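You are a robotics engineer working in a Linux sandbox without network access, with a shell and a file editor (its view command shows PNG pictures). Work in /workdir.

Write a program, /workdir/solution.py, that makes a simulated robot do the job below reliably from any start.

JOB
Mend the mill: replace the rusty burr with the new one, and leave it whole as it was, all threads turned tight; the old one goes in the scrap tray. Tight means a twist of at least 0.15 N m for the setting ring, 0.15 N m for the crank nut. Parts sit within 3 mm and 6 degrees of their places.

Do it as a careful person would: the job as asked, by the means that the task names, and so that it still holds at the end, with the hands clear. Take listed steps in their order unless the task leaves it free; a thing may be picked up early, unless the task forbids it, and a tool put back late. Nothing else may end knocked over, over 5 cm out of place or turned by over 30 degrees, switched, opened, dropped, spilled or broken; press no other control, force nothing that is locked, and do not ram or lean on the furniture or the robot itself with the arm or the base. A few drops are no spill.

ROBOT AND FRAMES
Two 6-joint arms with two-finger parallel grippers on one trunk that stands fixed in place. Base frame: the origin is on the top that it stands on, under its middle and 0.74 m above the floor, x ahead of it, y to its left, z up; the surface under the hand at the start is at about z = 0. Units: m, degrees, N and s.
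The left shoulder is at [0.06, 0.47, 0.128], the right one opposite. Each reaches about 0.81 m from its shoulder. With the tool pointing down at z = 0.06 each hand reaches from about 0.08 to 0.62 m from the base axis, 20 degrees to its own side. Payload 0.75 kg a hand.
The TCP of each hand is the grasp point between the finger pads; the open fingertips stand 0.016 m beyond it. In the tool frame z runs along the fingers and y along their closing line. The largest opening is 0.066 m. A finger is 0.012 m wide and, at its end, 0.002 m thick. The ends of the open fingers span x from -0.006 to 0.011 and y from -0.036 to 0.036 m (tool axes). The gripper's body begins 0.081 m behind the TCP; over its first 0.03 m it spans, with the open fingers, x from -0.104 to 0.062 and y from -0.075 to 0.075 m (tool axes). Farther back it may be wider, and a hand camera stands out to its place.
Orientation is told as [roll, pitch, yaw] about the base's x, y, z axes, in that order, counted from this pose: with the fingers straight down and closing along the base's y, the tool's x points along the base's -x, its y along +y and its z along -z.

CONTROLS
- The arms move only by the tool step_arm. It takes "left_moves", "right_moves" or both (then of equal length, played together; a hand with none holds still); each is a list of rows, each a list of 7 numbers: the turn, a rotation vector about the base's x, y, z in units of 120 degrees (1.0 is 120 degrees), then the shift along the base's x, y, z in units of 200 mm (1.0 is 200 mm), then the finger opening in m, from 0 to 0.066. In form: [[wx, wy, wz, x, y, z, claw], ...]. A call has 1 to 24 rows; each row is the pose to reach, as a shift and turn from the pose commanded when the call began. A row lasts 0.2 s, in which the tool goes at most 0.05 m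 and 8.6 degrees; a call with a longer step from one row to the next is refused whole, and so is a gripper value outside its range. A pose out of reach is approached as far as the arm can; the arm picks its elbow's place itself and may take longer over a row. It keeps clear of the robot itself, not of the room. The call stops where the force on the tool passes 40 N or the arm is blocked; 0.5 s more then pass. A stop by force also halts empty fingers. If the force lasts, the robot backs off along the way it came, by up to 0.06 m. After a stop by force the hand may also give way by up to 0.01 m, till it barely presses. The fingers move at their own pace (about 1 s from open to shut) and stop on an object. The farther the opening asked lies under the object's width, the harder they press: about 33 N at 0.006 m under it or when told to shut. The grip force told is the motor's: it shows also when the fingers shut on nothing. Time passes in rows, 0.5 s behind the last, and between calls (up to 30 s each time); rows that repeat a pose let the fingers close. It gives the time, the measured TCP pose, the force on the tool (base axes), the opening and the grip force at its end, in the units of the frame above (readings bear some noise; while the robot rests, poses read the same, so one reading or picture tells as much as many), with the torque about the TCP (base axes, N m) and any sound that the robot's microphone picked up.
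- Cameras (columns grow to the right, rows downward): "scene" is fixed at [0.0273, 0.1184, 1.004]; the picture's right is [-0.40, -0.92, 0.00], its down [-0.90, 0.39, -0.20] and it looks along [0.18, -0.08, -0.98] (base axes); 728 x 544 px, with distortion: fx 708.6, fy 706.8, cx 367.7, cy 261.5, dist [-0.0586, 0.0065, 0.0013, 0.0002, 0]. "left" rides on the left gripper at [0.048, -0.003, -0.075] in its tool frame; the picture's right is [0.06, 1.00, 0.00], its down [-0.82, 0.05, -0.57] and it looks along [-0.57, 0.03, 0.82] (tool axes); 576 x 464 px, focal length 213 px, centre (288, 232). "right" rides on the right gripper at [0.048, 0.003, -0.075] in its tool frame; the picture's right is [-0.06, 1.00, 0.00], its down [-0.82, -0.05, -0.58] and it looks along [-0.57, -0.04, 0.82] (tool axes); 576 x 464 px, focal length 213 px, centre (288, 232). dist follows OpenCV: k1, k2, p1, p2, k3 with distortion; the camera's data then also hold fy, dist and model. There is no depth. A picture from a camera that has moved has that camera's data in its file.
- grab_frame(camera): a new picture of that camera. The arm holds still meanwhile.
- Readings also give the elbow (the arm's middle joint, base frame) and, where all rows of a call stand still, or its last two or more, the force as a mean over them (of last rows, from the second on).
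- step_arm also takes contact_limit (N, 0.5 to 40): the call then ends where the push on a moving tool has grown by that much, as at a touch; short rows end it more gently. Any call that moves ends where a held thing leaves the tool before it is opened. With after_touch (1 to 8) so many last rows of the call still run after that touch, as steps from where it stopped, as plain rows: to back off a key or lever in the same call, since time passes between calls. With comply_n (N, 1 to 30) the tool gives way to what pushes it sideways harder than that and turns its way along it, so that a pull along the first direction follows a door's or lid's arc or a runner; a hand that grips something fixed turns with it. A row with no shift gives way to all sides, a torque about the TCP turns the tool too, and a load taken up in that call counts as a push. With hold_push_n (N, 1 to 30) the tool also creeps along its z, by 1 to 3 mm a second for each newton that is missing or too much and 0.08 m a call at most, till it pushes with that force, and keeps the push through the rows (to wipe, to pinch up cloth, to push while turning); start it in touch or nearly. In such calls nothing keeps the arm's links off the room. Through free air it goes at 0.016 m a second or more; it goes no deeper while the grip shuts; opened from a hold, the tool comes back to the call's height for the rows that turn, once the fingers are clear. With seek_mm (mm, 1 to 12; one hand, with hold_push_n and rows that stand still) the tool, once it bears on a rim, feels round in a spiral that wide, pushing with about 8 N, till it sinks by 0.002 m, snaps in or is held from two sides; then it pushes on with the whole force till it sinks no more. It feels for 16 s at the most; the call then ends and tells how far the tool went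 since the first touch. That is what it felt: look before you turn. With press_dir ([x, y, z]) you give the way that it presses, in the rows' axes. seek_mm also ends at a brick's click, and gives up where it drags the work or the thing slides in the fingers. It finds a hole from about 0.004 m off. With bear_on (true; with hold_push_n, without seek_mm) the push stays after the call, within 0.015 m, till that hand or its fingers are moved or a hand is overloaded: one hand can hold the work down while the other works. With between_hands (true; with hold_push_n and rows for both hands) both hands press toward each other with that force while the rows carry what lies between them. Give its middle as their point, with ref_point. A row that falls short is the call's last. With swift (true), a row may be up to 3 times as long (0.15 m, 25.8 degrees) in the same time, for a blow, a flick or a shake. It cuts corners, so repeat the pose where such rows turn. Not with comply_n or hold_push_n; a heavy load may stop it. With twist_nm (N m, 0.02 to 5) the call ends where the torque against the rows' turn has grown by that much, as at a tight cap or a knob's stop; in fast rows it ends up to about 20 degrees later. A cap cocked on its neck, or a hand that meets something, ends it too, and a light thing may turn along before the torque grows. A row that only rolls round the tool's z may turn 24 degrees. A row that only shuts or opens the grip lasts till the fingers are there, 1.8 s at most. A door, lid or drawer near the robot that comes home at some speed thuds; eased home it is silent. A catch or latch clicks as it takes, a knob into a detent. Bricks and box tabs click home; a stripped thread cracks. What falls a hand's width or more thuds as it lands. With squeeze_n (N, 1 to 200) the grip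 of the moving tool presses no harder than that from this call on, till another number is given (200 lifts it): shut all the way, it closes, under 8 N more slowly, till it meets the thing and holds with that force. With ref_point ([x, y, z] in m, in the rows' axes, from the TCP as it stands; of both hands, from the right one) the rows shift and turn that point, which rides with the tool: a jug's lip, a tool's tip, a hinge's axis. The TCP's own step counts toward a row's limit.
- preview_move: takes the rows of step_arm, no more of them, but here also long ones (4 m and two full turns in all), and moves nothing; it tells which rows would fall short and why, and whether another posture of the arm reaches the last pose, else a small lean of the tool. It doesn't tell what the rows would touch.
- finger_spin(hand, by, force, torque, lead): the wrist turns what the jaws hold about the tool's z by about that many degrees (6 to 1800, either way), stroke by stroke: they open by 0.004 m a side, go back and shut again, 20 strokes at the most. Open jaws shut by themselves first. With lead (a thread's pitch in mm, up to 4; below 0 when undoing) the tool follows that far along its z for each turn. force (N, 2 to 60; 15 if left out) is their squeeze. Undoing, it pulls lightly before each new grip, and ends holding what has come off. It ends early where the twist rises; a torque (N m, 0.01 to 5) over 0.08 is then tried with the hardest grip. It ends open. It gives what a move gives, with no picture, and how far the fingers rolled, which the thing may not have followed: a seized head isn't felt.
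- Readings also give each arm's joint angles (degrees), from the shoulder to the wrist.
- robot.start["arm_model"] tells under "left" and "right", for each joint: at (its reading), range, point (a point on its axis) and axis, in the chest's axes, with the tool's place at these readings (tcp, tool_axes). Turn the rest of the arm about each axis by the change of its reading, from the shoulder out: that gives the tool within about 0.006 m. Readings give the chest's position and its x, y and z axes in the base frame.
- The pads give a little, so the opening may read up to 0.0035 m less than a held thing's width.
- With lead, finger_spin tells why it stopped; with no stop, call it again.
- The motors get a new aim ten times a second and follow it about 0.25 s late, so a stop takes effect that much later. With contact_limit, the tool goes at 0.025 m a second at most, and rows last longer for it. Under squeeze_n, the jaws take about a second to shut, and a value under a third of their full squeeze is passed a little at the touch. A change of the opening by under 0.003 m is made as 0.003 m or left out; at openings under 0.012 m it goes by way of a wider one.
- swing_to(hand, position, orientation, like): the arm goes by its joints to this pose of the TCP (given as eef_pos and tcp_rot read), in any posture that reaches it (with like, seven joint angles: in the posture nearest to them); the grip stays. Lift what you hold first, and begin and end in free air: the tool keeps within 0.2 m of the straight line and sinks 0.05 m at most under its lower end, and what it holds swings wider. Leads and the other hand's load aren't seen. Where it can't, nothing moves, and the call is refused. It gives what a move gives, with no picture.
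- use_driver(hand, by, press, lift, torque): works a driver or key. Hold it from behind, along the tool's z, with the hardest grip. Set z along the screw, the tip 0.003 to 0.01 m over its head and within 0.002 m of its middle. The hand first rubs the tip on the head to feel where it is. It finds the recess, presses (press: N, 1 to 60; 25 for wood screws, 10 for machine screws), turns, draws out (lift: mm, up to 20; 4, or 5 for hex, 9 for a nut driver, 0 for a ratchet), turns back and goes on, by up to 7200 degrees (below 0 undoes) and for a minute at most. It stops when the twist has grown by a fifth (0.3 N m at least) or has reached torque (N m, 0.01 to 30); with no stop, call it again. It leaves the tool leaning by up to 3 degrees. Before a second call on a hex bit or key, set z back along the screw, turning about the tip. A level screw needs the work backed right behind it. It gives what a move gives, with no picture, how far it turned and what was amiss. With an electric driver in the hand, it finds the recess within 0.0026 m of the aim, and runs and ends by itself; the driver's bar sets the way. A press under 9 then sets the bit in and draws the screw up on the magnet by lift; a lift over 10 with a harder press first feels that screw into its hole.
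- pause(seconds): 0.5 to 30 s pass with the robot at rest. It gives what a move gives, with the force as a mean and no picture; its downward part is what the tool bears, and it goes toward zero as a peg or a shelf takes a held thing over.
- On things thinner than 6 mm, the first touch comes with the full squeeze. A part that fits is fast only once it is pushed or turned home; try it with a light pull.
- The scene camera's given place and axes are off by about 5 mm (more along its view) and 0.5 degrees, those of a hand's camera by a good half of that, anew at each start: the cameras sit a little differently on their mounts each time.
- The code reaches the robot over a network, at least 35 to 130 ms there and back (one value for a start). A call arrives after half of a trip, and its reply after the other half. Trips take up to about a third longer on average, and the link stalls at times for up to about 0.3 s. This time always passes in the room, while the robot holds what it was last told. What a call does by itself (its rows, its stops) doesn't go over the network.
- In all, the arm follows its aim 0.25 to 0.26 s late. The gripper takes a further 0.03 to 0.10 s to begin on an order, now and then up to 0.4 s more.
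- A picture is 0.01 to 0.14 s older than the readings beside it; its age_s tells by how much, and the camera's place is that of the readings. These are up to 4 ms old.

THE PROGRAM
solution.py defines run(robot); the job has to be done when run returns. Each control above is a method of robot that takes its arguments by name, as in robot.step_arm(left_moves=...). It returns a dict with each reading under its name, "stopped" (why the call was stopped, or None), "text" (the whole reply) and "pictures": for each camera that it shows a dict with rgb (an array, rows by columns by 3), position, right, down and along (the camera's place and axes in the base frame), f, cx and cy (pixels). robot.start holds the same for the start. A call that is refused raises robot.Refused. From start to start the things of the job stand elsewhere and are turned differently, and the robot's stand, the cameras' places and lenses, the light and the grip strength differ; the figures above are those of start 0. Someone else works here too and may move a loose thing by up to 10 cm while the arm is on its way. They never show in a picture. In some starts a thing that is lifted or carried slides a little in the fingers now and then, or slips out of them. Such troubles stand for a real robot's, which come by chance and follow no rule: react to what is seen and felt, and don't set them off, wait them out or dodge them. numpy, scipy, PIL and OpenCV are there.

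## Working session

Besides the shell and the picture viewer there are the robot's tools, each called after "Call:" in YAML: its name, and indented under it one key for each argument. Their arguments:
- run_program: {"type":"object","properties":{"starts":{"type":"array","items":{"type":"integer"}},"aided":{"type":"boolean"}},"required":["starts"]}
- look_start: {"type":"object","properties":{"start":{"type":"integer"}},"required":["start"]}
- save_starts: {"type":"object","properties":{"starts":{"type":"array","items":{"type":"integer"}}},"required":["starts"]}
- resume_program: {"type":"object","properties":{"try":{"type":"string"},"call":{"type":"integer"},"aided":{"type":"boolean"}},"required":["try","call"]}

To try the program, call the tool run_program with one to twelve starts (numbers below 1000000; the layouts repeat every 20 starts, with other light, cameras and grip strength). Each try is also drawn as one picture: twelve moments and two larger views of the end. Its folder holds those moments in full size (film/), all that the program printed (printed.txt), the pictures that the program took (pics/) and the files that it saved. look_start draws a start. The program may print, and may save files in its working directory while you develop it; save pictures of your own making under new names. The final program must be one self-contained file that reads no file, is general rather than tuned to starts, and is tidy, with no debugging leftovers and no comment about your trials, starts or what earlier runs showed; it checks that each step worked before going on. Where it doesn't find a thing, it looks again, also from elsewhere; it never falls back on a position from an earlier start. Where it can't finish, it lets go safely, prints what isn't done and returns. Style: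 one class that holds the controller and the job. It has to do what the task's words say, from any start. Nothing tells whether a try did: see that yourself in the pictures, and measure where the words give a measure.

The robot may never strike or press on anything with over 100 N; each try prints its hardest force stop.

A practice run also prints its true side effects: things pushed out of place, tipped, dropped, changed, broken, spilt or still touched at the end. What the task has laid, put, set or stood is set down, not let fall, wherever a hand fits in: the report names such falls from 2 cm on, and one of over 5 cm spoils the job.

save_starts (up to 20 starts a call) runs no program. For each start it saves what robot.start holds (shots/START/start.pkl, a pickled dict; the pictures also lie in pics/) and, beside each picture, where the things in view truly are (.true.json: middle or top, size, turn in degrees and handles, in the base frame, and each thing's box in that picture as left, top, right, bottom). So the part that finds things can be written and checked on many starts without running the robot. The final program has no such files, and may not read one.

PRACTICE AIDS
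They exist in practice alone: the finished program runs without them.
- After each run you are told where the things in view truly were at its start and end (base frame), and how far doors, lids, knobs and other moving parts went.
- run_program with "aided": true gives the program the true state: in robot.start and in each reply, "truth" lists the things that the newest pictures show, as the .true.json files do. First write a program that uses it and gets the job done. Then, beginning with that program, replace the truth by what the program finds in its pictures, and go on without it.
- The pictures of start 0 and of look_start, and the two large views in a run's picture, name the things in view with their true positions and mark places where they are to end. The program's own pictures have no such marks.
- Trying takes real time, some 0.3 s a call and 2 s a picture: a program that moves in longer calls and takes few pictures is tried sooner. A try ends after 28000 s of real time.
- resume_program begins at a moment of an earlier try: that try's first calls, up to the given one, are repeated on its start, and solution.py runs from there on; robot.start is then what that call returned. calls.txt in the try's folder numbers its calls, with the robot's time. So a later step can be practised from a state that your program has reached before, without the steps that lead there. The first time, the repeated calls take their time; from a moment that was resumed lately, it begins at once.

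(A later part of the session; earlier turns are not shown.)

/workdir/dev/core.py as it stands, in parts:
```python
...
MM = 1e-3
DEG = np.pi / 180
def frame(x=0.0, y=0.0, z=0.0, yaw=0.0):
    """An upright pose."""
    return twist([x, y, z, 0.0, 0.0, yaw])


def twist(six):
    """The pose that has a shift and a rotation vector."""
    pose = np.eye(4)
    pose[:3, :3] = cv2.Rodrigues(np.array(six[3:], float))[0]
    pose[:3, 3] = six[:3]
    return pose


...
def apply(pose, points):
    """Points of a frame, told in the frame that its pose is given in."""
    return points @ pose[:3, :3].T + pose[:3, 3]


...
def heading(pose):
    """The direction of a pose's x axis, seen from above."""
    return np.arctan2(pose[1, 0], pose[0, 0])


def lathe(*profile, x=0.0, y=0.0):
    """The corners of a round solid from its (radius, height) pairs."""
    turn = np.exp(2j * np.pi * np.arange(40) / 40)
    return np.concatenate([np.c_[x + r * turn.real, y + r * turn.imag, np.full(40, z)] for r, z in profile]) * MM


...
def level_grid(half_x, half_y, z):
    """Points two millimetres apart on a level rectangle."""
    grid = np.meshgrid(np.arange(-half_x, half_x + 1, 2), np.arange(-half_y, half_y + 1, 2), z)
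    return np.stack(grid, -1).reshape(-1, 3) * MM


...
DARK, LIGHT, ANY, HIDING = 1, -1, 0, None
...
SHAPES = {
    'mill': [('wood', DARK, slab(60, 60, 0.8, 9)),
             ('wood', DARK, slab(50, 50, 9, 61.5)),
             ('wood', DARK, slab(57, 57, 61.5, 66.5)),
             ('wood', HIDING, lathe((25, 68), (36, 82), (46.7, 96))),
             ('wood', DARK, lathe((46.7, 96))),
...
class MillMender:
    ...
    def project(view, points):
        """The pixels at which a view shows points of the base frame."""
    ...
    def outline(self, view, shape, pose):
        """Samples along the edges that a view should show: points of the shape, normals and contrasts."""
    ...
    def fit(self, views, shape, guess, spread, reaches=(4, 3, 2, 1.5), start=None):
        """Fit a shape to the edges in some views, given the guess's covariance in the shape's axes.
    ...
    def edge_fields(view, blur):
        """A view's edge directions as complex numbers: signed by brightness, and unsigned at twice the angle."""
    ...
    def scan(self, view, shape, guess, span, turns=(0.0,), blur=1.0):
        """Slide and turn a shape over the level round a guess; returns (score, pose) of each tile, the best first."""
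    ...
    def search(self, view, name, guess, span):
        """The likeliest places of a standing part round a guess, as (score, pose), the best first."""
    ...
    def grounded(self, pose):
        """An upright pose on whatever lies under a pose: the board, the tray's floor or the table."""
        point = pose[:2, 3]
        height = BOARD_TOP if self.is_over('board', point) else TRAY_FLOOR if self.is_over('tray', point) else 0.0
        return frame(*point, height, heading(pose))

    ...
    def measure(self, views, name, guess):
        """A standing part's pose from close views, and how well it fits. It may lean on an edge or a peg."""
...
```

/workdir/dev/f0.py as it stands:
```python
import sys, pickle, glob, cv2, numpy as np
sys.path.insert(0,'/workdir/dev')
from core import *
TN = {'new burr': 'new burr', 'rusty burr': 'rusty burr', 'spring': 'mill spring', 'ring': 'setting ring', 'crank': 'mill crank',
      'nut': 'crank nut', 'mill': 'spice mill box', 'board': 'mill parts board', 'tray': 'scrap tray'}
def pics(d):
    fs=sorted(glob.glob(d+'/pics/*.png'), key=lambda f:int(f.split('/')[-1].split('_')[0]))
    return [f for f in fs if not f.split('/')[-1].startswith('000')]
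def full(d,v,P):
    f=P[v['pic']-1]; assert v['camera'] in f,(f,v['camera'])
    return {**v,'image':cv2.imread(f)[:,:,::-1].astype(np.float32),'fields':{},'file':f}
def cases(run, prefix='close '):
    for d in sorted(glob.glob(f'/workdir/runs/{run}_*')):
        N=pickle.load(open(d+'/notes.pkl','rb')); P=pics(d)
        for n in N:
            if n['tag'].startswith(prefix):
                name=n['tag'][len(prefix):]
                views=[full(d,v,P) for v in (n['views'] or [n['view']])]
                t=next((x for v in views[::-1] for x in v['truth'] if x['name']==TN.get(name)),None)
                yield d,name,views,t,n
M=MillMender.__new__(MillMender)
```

```bash
cd /workdir; cat > dev/f1.py <<'E'
exec(open('/workdir/dev/f0.py').read())
import time
np.set_printoptions(precision=1,suppress=True,linewidth=200)
COILS=[(f'coil {z}',ANY,lathe((6.5,z))) for z in (3,6.3,9.7,13)]
FALLS={'nut':[(0,71,[]),(0,180,[('bore',DARK,lathe((2.7,0)))])],'spring':[(0,90,COILS)],'ring':[(0,90,[])],'new burr':[(0,101,[])],'crank':[(78,0,[]),(-78,0,[])]}
def stance(name,roll,pitch):
    pose=twist([0,0,0,roll*DEG,pitch*DEG,0]); c=apply(pose,np.concatenate([p[2] for p in SHAPES[name]]))
    return frame(*(-(c.min(0)+c.max(0))/2)[:2],-c[:,2].min())@pose
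def agree(self,views,shape,pose):
    return np.mean([self.scan(v,shape,pose,0.001)[0][0] for v in views])
def fallen(self,views,name,place):
    res=[]
    spread=np.diag([2*MM,2*MM,1.5*MM,3*DEG,3*DEG,8*DEG])**2
    for *fall,marks in FALLS[name]:
        S=stance(name,*fall)
        shape=[(colour,con,apply(S,c)) for colour,con,c in [(name,con,c) for _,con,c in SHAPES[name]]+marks]
        best=(0,0,0,None,None)
        for view in views:
          for sc,start in self.scan(view,shape,place,0.025,np.arange(1 if fall[1]==180 else 24)*15*DEG,2.0 if name=='crank' else 1.4)[:4]:
            pose,q,_=self.fit(views,shape,start,spread,(6,4,3,2,1.5))
            a=agree(self,views,shape,pose)
            best=max(best,(q*a,q,a,pose@S,pose),key=lambda r:r[0])
        res.append((fall,)+best)
    return res
if __name__=='__main__':
 rng=np.random.default_rng(0)
 for d,name,views,t,n in cases('048'):
    if t is None or name not in sys.argv[1:]: continue
    M.calibration=n['cal']; M.tray=frame(9,9)
    c=frame(*(np.array(t['centre'][:2])+rng.normal(0,0.004,2)),0,t['yaw']*DEG)
    g=M.grounded(c@frame(-0.042*(name=='crank')))
    t0=time.time()
    s1,g1=M.search(views[0],name,g,0.025)[0]
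    pose,q=M.measure(views,name,M.grounded(g1)); a=agree(M,views,SHAPES[name],pose)
    t1=time.time()
    r=fallen(M,views,name,M.grounded(c))
    print(d[-3:],f"{name:9s} T{t['tilt']:3d} y{t['yaw']:4.0f} up s{s1:.2f} q{q:.2f} a{a:.2f} ={q*a:.2f} z{(pose-M.grounded(pose))[2,3]*1e3:5.1f} |",' '.join(f'{f}: q{q:.2f} a{s:.2f} ={qs:.2f} t{np.arccos(p[2,2])/DEG:.0f} y{heading(G)/DEG:.0f} z{(G-M.grounded(G))[2,3]*1e3:.1f}' for f,qs,q,s,p,G in r if p is not None),f'{time.time()-t1:.1f}s')
E
(python3 dev/f1.py nut spring | sort -k2,2 -k3,4) & (python3 dev/f1.py crank 'new burr' ring | sort -k2,2 -k3,4 > /tmp/o2); wait; cat /tmp/o2
```

```text
111 nut       T  0 y 134 up s0.44 q0.76 a0.61 =0.46 z  0.5 | [0, 71]: q0.44 a0.36 =0.16 t67 y-18 z-0.2 [0, 180]: q0.44 a0.53 =0.23 t177 y133 z6.0 0.7s
100 nut       T 71 y -67 up s0.26 q0.39 a0.32 =0.13 z  0.8 | [0, 71]: q0.87 a0.65 =0.56 t70 y-170 z-0.1 [0, 180]: q0.41 a0.46 =0.19 t177 y-65 z-0.0 0.6s
110 nut       T 71 y  64 up s0.21 q0.37 a0.45 =0.17 z -1.6 | [0, 71]: q0.83 a0.69 =0.57 t71 y140 z1.8 [0, 180]: q0.44 a0.40 =0.18 t176 y60 z1.8 0.8s
115 nut       T 72 y 144 up s0.18 q0.38 a0.34 =0.13 z  1.3 | [0, 71]: q0.80 a0.60 =0.48 t71 y51 z1.1 [0, 180]: q0.45 a0.41 =0.18 t177 y145 z0.6 0.7s
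119 nut       T 72 y -67 up s0.22 q0.38 a0.47 =0.18 z -2.0 | [0, 71]: q0.93 a0.79 =0.73 t73 y178 z0.6 [0, 180]: q0.43 a0.50 =0.22 t178 y-65 z1.1 0.7s
108 nut       T140 y -39 up s0.26 q0.49 a0.52 =0.25 z -3.5 | [0, 71]: q0.59 a0.48 =0.28 t72 y-128 z-0.2 [0, 180]: q0.48 a0.48 =0.23 t177 y-40 z3.1 0.8s
101 nut       T180 y 155 up s0.80 q0.78 a0.75 =0.58 z -5.7 | [0, 71]: q0.47 a0.47 =0.22 t70 y-131 z-0.4 [0, 180]: q0.82 a0.79 =0.65 t179 y154 z1.6 0.7s
104 nut       T180 y  41 up s0.67 q0.69 a0.69 =0.48 z -3.8 | [0, 71]: q0.50 a0.48 =0.24 t72 y-11 z-0.7 [0, 180]: q0.82 a0.73 =0.59 t179 y40 z1.3 0.6s
106 nut       T180 y  22 up s0.64 q0.83 a0.65 =0.54 z -4.6 | [0, 71]: q0.54 a0.47 =0.25 t70 y-88 z-1.9 [0, 180]: q0.77 a0.72 =0.55 t179 y24 z1.7 0.6s
109 nut       T180 y 116 up s0.81 q0.60 a0.65 =0.39 z -2.3 | [0, 71]: q0.48 a0.44 =0.21 t69 y-154 z-0.3 [0, 180]: q0.74 a0.75 =0.56 t179 y114 z0.6 0.7s
113 nut       T180 y   5 up s0.00 q0.01 a0.10 =0.00 z  0.0 | [0, 71]: q0.02 a0.01 =0.00 t71 y5 z0.1 [0, 180]: q0.03 a0.12 =0.00 t180 y6 z-0.2 0.5s
101 spring    T  0 y -78 up s0.39 q0.67 a0.54 =0.36 z  0.1 | [0, 90]: q0.40 a0.31 =0.13 t90 y30 z0.3 0.7s
103 spring    T  0 y 167 up s0.26 q0.70 a0.46 =0.32 z -0.2 | [0, 90]: q0.33 a0.31 =0.10 t91 y-21 z0.0 0.7s
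104 spring    T  0 y  85 up s0.36 q0.66 a0.56 =0.37 z -0.0 | [0, 90]: q0.40 a0.39 =0.16 t93 y139 z-1.3 0.6s
109 spring    T  0 y  -2 up s0.41 q0.68 a0.52 =0.35 z -1.2 | [0, 90]: q0.39 a0.25 =0.10 t90 y89 z-0.2 0.8s
113 spring    T  0 y -47 up s0.40 q0.49 a0.53 =0.26 z  0.4 | [0, 90]: q0.33 a0.31 =0.10 t90 y97 z-0.6 0.9s
115 spring    T  0 y 118 up s0.38 q0.69 a0.57 =0.39 z  0.5 | [0, 90]: q0.38 a0.34 =0.13 t88 y-91 z-1.0 0.7s
100 spring    T 90 y-167 up s0.14 q0.53 a0.29 =0.16 z -0.7 | [0, 90]: q0.53 a0.36 =0.19 t90 y14 z-0.3 0.6s
106 spring    T 90 y  51 up s0.26 q0.59 a0.36 =0.21 z -1.2 | [0, 90]: q0.47 a0.27 =0.13 t88 y38 z-0.5 0.8s
108 spring    T 90 y 110 up s0.16 q0.52 a0.31 =0.16 z  0.0 | [0, 90]: q0.52 a0.37 =0.19 t83 y180 z1.1 0.8s
110 spring    T 90 y  40 up s0.20 q0.50 a0.29 =0.14 z -3.1 | [0, 90]: q0.57 a0.31 =0.18 t89 y132 z-0.4 0.9s
119 spring    T 90 y   0 up s0.13 q0.45 a0.28 =0.12 z -0.8 | [0, 90]: q0.47 a0.26 =0.12 t86 y-178 z-0.8 0.7s
111 spring    T180 y   9 up s0.32 q0.68 a0.59 =0.40 z  1.1 | [0, 90]: q0.15 a0.29 =0.04 t88 y-9 z-8.6 0.8s
101 crank     T  0 y -91 up s0.61 q0.68 a0.75 =0.51 z -2.1 | [78, 0]: q0.36 a0.29 =0.11 t68 y-91 z1.5 [-78, 0]: q0.36 a0.32 =0.12 t69 y88 z1.4 0.9s
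108 crank     T  0 y  47 up s0.69 q0.77 a0.80 =0.62 z -0.1 | [78, 0]: q0.30 a0.31 =0.10 t83 y47 z0.1 [-78, 0]: q0.29 a0.30 =0.09 t75 y47 z1.8 1.0s
109 crank     T  0 y  47 up s0.70 q0.68 a0.77 =0.52 z -0.5 | [78, 0]: q0.32 a0.33 =0.11 t67 y-134 z0.9 [-78, 0]: q0.35 a0.35 =0.12 t73 y46 z-1.7 0.8s
110 crank     T  0 y   1 up s0.57 q0.72 a0.73 =0.52 z  0.1 | [78, 0]: q0.36 a0.30 =0.11 t78 y-179 z0.1 [-78, 0]: q0.33 a0.30 =0.10 t78 y1 z-0.2 0.9s
106 crank     T  5 y  17 up s0.64 q0.70 a0.67 =0.47 z  0.8 | [78, 0]: q0.28 a0.28 =0.08 t79 y18 z1.9 [-78, 0]: q0.28 a0.27 =0.08 t72 y18 z-0.6 1.0s
103 crank     T  9 y  96 up s0.54 q0.64 a0.64 =0.41 z -1.7 | [78, 0]: q0.31 a0.29 =0.09 t80 y106 z8.6 [-78, 0]: q0.38 a0.37 =0.14 t77 y96 z1.1 0.8s
104 crank     T 53 y  25 up s0.28 q0.45 a0.41 =0.19 z  0.1 | [78, 0]: q0.49 a0.41 =0.20 t63 y-155 z3.0 [-78, 0]: q0.38 a0.65 =0.25 t69 y23 z2.5 1.0s
100 crank     T 78 y -71 up s0.16 q0.41 a0.34 =0.14 z  2.0 | [78, 0]: q0.56 a0.57 =0.32 t83 y-72 z-1.6 [-78, 0]: q0.48 a0.37 =0.18 t84 y108 z-1.9 0.9s
111 crank     T 78 y  41 up s0.13 q0.26 a0.35 =0.09 z  3.2 | [78, 0]: q0.53 a0.51 =0.27 t83 y40 z-2.6 [-78, 0]: q0.50 a0.41 =0.20 t84 y-140 z-3.5 0.9s
113 crank     T 78 y  17 up s0.17 q0.32 a0.32 =0.10 z -1.5 | [78, 0]: q0.62 a0.59 =0.37 t81 y17 z-1.7 [-78, 0]: q0.54 a0.45 =0.24 t81 y-163 z-2.3 1.0s
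115 crank     T 78 y  82 up s0.16 q0.21 a0.31 =0.07 z  1.5 | [78, 0]: q0.36 a0.48 =0.17 t89 y83 z-4.9 [-78, 0]: q0.51 a0.59 =0.30 t78 y81 z-2.9 1.4s
119 crank     T 78 y 107 up s0.19 q0.37 a0.37 =0.14 z  1.7 | [78, 0]: q0.49 a0.40 =0.20 t74 y106 z-6.4 [-78, 0]: q0.40 a0.62 =0.25 t80 y104 z1.6 1.4s
100 new burr  T  0 y  73 up s0.48 q0.70 a0.57 =0.40 z  1.3 | [0, 101]: q0.36 a0.28 =0.10 t105 y87 z-1.4 0.6s
103 new burr  T  0 y-119 up s0.57 q0.79 a0.69 =0.55 z  1.2 | [0, 101]: q0.28 a0.29 =0.08 t103 y-62 z0.3 0.6s
104 new burr  T  0 y 131 up s0.54 q0.79 a0.63 =0.50 z  2.0 | [0, 101]: q0.26 a0.24 =0.06 t102 y58 z0.7 0.6s
106 new burr  T  0 y  74 up s0.57 q0.75 a0.64 =0.48 z  1.5 | [0, 101]: q0.30 a0.21 =0.06 t103 y-90 z-2.5 0.8s
108 new burr  T  0 y-105 up s0.41 q0.75 a0.59 =0.44 z  1.4 | [0, 101]: q0.25 a0.24 =0.06 t101 y-81 z0.6 0.6s
109 new burr  T 23 y -30 up s0.30 q0.39 a0.37 =0.14 z  3.3 | [0, 101]: q0.32 a0.33 =0.10 t104 y-3 z0.6 0.7s
110 new burr  T  0 y  90 up s0.61 q0.70 a0.62 =0.43 z  1.3 | [0, 101]: q0.25 a0.22 =0.06 t102 y55 z0.0 0.7s
111 new burr  T  0 y -98 up s0.40 q0.59 a0.59 =0.35 z  0.9 | [0, 101]: q0.23 a0.26 =0.06 t101 y124 z-0.3 0.6s
113 new burr  T  0 y-133 up s0.70 q0.76 a0.67 =0.51 z -0.2 | [0, 101]: q0.32 a0.23 =0.07 t102 y63 z1.9 0.5s
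115 new burr  T  0 y -73 up s0.44 q0.73 a0.63 =0.46 z  1.9 | [0, 101]: q0.33 a0.27 =0.09 t98 y94 z1.4 0.6s
119 new burr  T  0 y-120 up s0.27 q0.68 a0.49 =0.34 z  1.3 | [0, 101]: q0.30 a0.23 =0.07 t99 y170 z1.7 0.9s
101 new burr  T101 y -37 up s0.06 q0.15 a0.11 =0.02 z  0.2 | [0, 101]: q0.72 a0.54 =0.39 t99 y47 z0.2 0.7s
100 ring      T  0 y -16 up s0.66 q0.74 a0.76 =0.57 z  0.7 | [0, 90]: q0.32 a0.39 =0.12 t92 y-77 z-0.8 0.7s
101 ring      T  0 y  47 up s0.64 q0.86 a0.77 =0.67 z  1.1 | [0, 90]: q0.36 a0.38 =0.14 t97 y-31 z-1.1 0.6s
104 ring      T  0 y  71 up s0.53 q0.74 a0.66 =0.49 z  1.5 | [0, 90]: q0.45 a0.36 =0.17 t89 y-152 z0.1 0.5s
108 ring      T  0 y-177 up s0.61 q0.74 a0.70 =0.52 z  1.2 | [0, 90]: q0.53 a0.33 =0.17 t87 y88 z2.2 0.5s
109 ring      T  0 y 115 up s0.69 q0.81 a0.76 =0.62 z  1.4 | [0, 90]: q0.38 a0.35 =0.14 t90 y117 z-1.4 0.6s
110 ring      T  0 y-138 up s0.60 q0.78 a0.69 =0.54 z  2.7 | [0, 90]: q0.43 a0.35 =0.15 t90 y-153 z-0.2 0.6s
115 ring      T  0 y 133 up s0.75 q0.84 a0.75 =0.62 z  0.5 | [0, 90]: q0.44 a0.33 =0.15 t90 y43 z-0.4 0.5s
119 ring      T  0 y -35 up s0.70 q0.78 a0.78 =0.61 z  1.4 | [0, 90]: q0.64 a0.66 =0.42 t101 y148 z0.8 0.9s
103 ring      T 21 y 101 up s0.64 q0.71 a0.75 =0.53 z  7.4 | [0, 90]: q0.41 a0.34 =0.14 t92 y-138 z-1.0 0.5s
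106 ring      T 24 y  69 up s0.51 q0.62 a0.72 =0.45 z  6.7 | [0, 90]: q0.66 a0.56 =0.37 t86 y-7 z-1.8 0.5s
111 ring      T180 y-163 up s0.42 q0.74 a0.69 =0.51 z  0.5 | [0, 90]: q0.50 a0.43 =0.22 t90 y-79 z-1.5 0.6s
```

```bash
cd /workdir; cat > dev/f2.py <<'E'
__name__='x'
exec(open('/workdir/dev/f1.py').read())
ims=[]
for d,name,views,t,n in cases('048'):
    if t is None or name!='spring' or (t['tilt']!=90 and d[-3:] not in('101','103')): continue
    M.calibration=n['cal']; M.tray=frame(9,9)
    c=frame(*t['centre'][:2])
    f,qs,q,a,p,G=fallen(M,views,name,M.grounded(c))[0]
    S=stance(name,0,90); shape=[(colour,con,apply(S,c)) for colour,con,c in [(name,con,c) for _,con,c in SHAPES[name]]+COILS]
    row=[]
    for v in views:
        cc=M.project(v,apply(G,np.array([[0,0,0.007]])))[0].round().astype(int); r=25; k=6
        im=cv2.resize(v['image'][cc[1]-r:cc[1]+r,cc[0]-r:cc[0]+r],None,fx=k,fy=k,interpolation=cv2.INTER_CUBIC).clip(0,255)[:,:,::-1].astype(np.uint8).copy()
        pts,nr,_=M.outline(v,shape,G)
        for px in M.project(v,apply(G,pts)): cv2.circle(im,tuple(((px-cc+r+0.5)*k).astype(int)),1,(0,0,255),-1)
        F=M.edge_fields(v,1.0)[1][cc[1]-5:cc[1]+6,cc[0]-5:cc[0]+6].mean()
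        cv2.putText(im,f"{d[-3:]} T{t['tilt']} {abs(F):.2f} {np.angle(F)/2/DEG:.0f}",(2,16),0,.6,(0,255,255),1); row.append(im)
    ims.append(np.hstack(row))
while len(ims)%2: ims.append(ims[0]*0)
cv2.imwrite('/workdir/dev/v1.png',np.vstack([np.hstack(ims[i:i+2]) for i in range(0,len(ims),2)]))
E
python3 dev/f2.py
```

```text
(no output)
```

View /workdir/dev/v1.png

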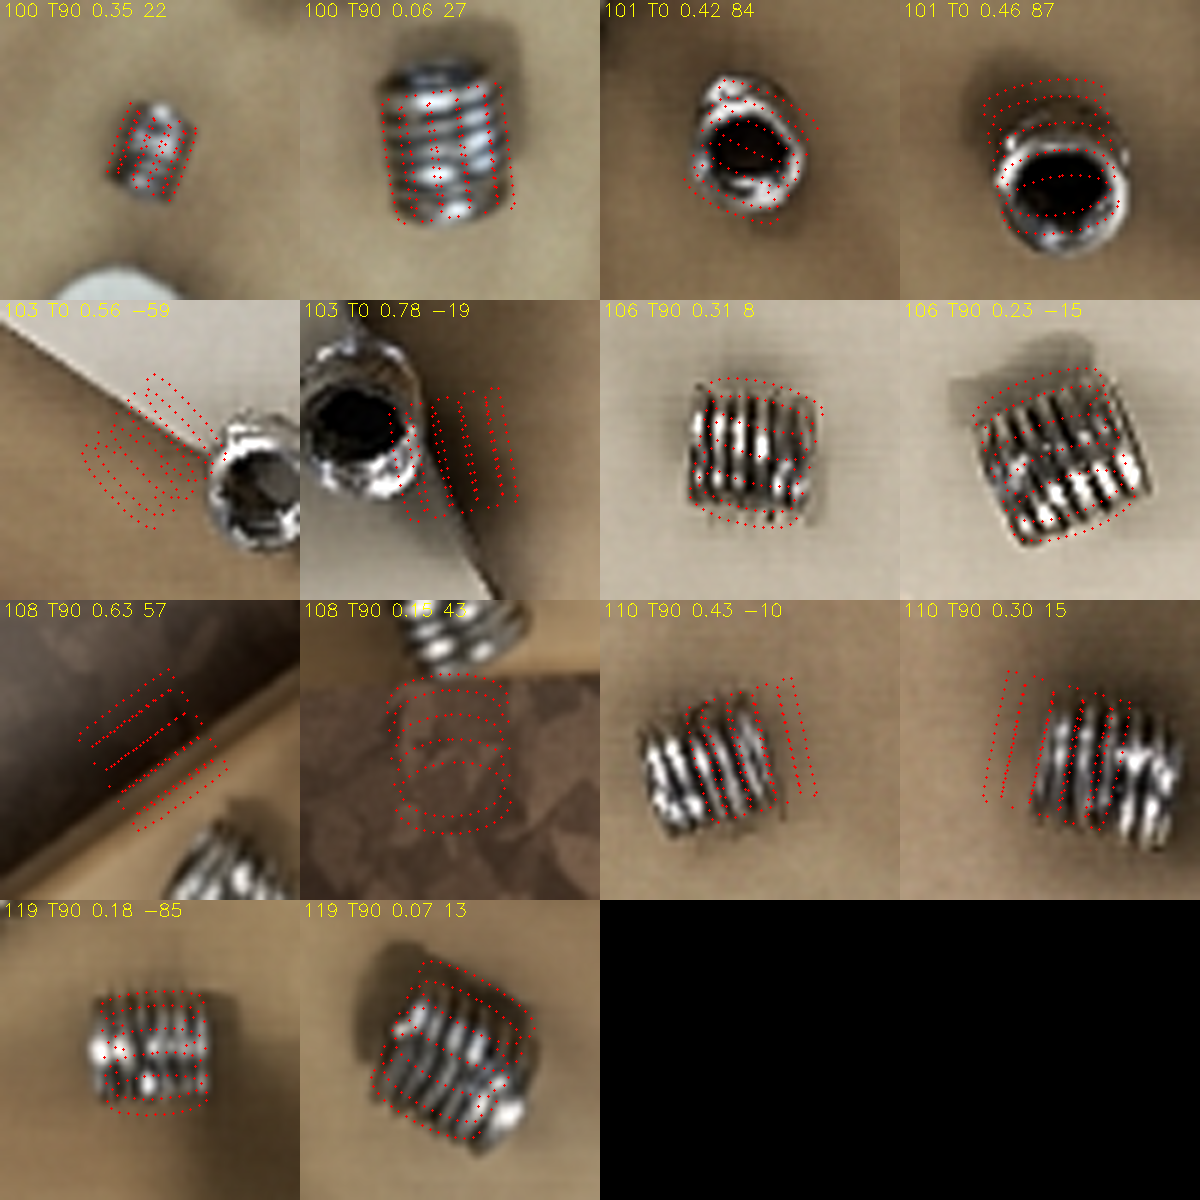

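```bash
cd /workdir; sed -i "s/'spring':\[(0,90,COILS)\]/'spring':[(0,90,[])]/" dev/f1.py; python3 dev/f1.py spring | sort -k2,2 -k3,4; cat > dev/f2.py <<'E'
__name__='x'
exec(open('/workdir/dev/f1.py').read())
for d,name,views,t,n in cases('048'):
    if t is None or name!='spring': continue
    M.calibration=n['cal']; M.tray=frame(9,9)
    c=frame(*t['centre'][:2])
    f,qs,q,a,p,G=fallen(M,views,name,M.grounded(c))[0]
    G0=frame(*G[:3,3]); out=[]
    grid=level_grid(24,24,48)/4
    px=M.project(views[1],apply(G0,grid)).round().astype(int); grey=views[1]['image'][px[:,1],px[:,0]].mean(1); grey=grey/grey.mean()-1
    ways=np.arange(0,180,5)*DEG
    for pitch in (2.3,2.5,2.7,2.9,3.1):
        P=np.abs(np.exp(2j*np.pi/(pitch*MM)*np.c_[np.cos(ways),np.sin(ways)]@grid[:,:2].T)@grey)/len(grey)
        out.append(f'{ways[P.argmax()]/DEG:4.0f}:{P.max():.2f}')
    print(d[-3:],t['tilt'],t['yaw']%180,f'fit {heading(G)/DEG%180:.0f} err',((G[:2,3]-t['centre'][:2])*1e3).round(1),*out)
E
python3 dev/f2.py | sort -k2,2n
```

```text
101 spring    T  0 y -78 up s0.41 q0.68 a0.54 =0.37 z  0.2 | [0, 90]: q0.53 a0.39 =0.21 t91 y38 z-0.9 0.4s
103 spring    T  0 y 167 up s0.26 q0.70 a0.46 =0.32 z -0.2 | [0, 90]: q0.52 a0.26 =0.14 t87 y-77 z-8.0 0.5s
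104 spring    T  0 y  85 up s0.41 q0.65 a0.56 =0.36 z -0.0 | [0, 90]: q0.55 a0.43 =0.23 t87 y44 z-1.5 0.4s
109 spring    T  0 y  -2 up s0.40 q0.68 a0.52 =0.35 z -1.3 | [0, 90]: q0.47 a0.34 =0.16 t91 y-38 z-1.2 0.4s
113 spring    T  0 y -47 up s0.41 q0.49 a0.53 =0.26 z  1.5 | [0, 90]: q0.52 a0.40 =0.21 t90 y-32 z0.9 0.5s
115 spring    T  0 y 118 up s0.39 q0.66 a0.56 =0.38 z  0.5 | [0, 90]: q0.60 a0.38 =0.23 t92 y86 z0.8 0.4s
100 spring    T 90 y-167 up s0.17 q0.57 a0.30 =0.17 z -0.5 | [0, 90]: q0.72 a0.50 =0.36 t87 y103 z-1.3 0.4s
106 spring    T 90 y  51 up s0.27 q0.48 a0.35 =0.17 z -0.1 | [0, 90]: q0.70 a0.51 =0.36 t90 y141 z1.0 0.5s
108 spring    T 90 y 110 up s0.14 q0.49 a0.25 =0.12 z  0.7 | [0, 90]: q0.65 a0.39 =0.25 t88 y-67 z0.6 0.4s
110 spring    T 90 y  40 up s0.19 q0.50 a0.32 =0.16 z -1.1 | [0, 90]: q0.54 a0.38 =0.21 t91 y-143 z-0.9 0.5s
119 spring    T 90 y   0 up s0.18 q0.45 a0.35 =0.16 z -1.8 | [0, 90]: q0.59 a0.40 =0.24 t92 y1 z0.3 0.4s
111 spring    T180 y   9 up s0.28 q0.69 a0.59 =0.41 z  1.0 | [0, 90]: q0.45 a0.39 =0.17 t91 y-13 z0.5 0.4s
101 0 102.0 fit 66 err [ 1.6 -5.8]  170:0.04   20:0.04   15:0.06   85:0.08   90:0.09
103 0 167.0 fit 103 err [6.9 1.4]   90:0.08   85:0.10   90:0.09   90:0.10   85:0.11
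104 0 85.0 fit 44 err [4.7 1.1]  175:0.06  155:0.08  175:0.10  175:0.11  150:0.10
109 0 178.0 fit 130 err [5.7 1.1]  105:0.07   90:0.04   95:0.09  110:0.10  110:0.08
113 0 133.0 fit 150 err [ 1.3 -1.9]   65:0.09   90:0.10   75:0.10   60:0.12   90:0.11
115 0 118.0 fit 177 err [ -3.1 -10.7]  100:0.03  100:0.04  105:0.04   85:0.05   90:0.07
100 90 13.0 fit 104 err [-1.9  1.2]  110:0.04  105:0.08  105:0.07  110:0.05   80:0.05
106 90 51.0 fit 140 err [2.9 2.6]  145:0.11  145:0.18  145:0.19  145:0.16  140:0.12
108 90 110.0 fit 115 err [-5.3  2.2]   25:0.06   25:0.09   25:0.11   25:0.11   25:0.09
110 90 40.0 fit 28 err [ 6.5 -1.4]  135:0.08  135:0.14  135:0.17  135:0.16  135:0.12
119 90 0.0 fit 5 err [-6.9 -6. ]   95:0.08   95:0.11   95:0.09  100:0.06   75:0.04
111 180 9.0 fit 119 err [-2.1 -2.6]    0:0.05  150:0.03    0:0.07    0:0.07  125:0.05
```

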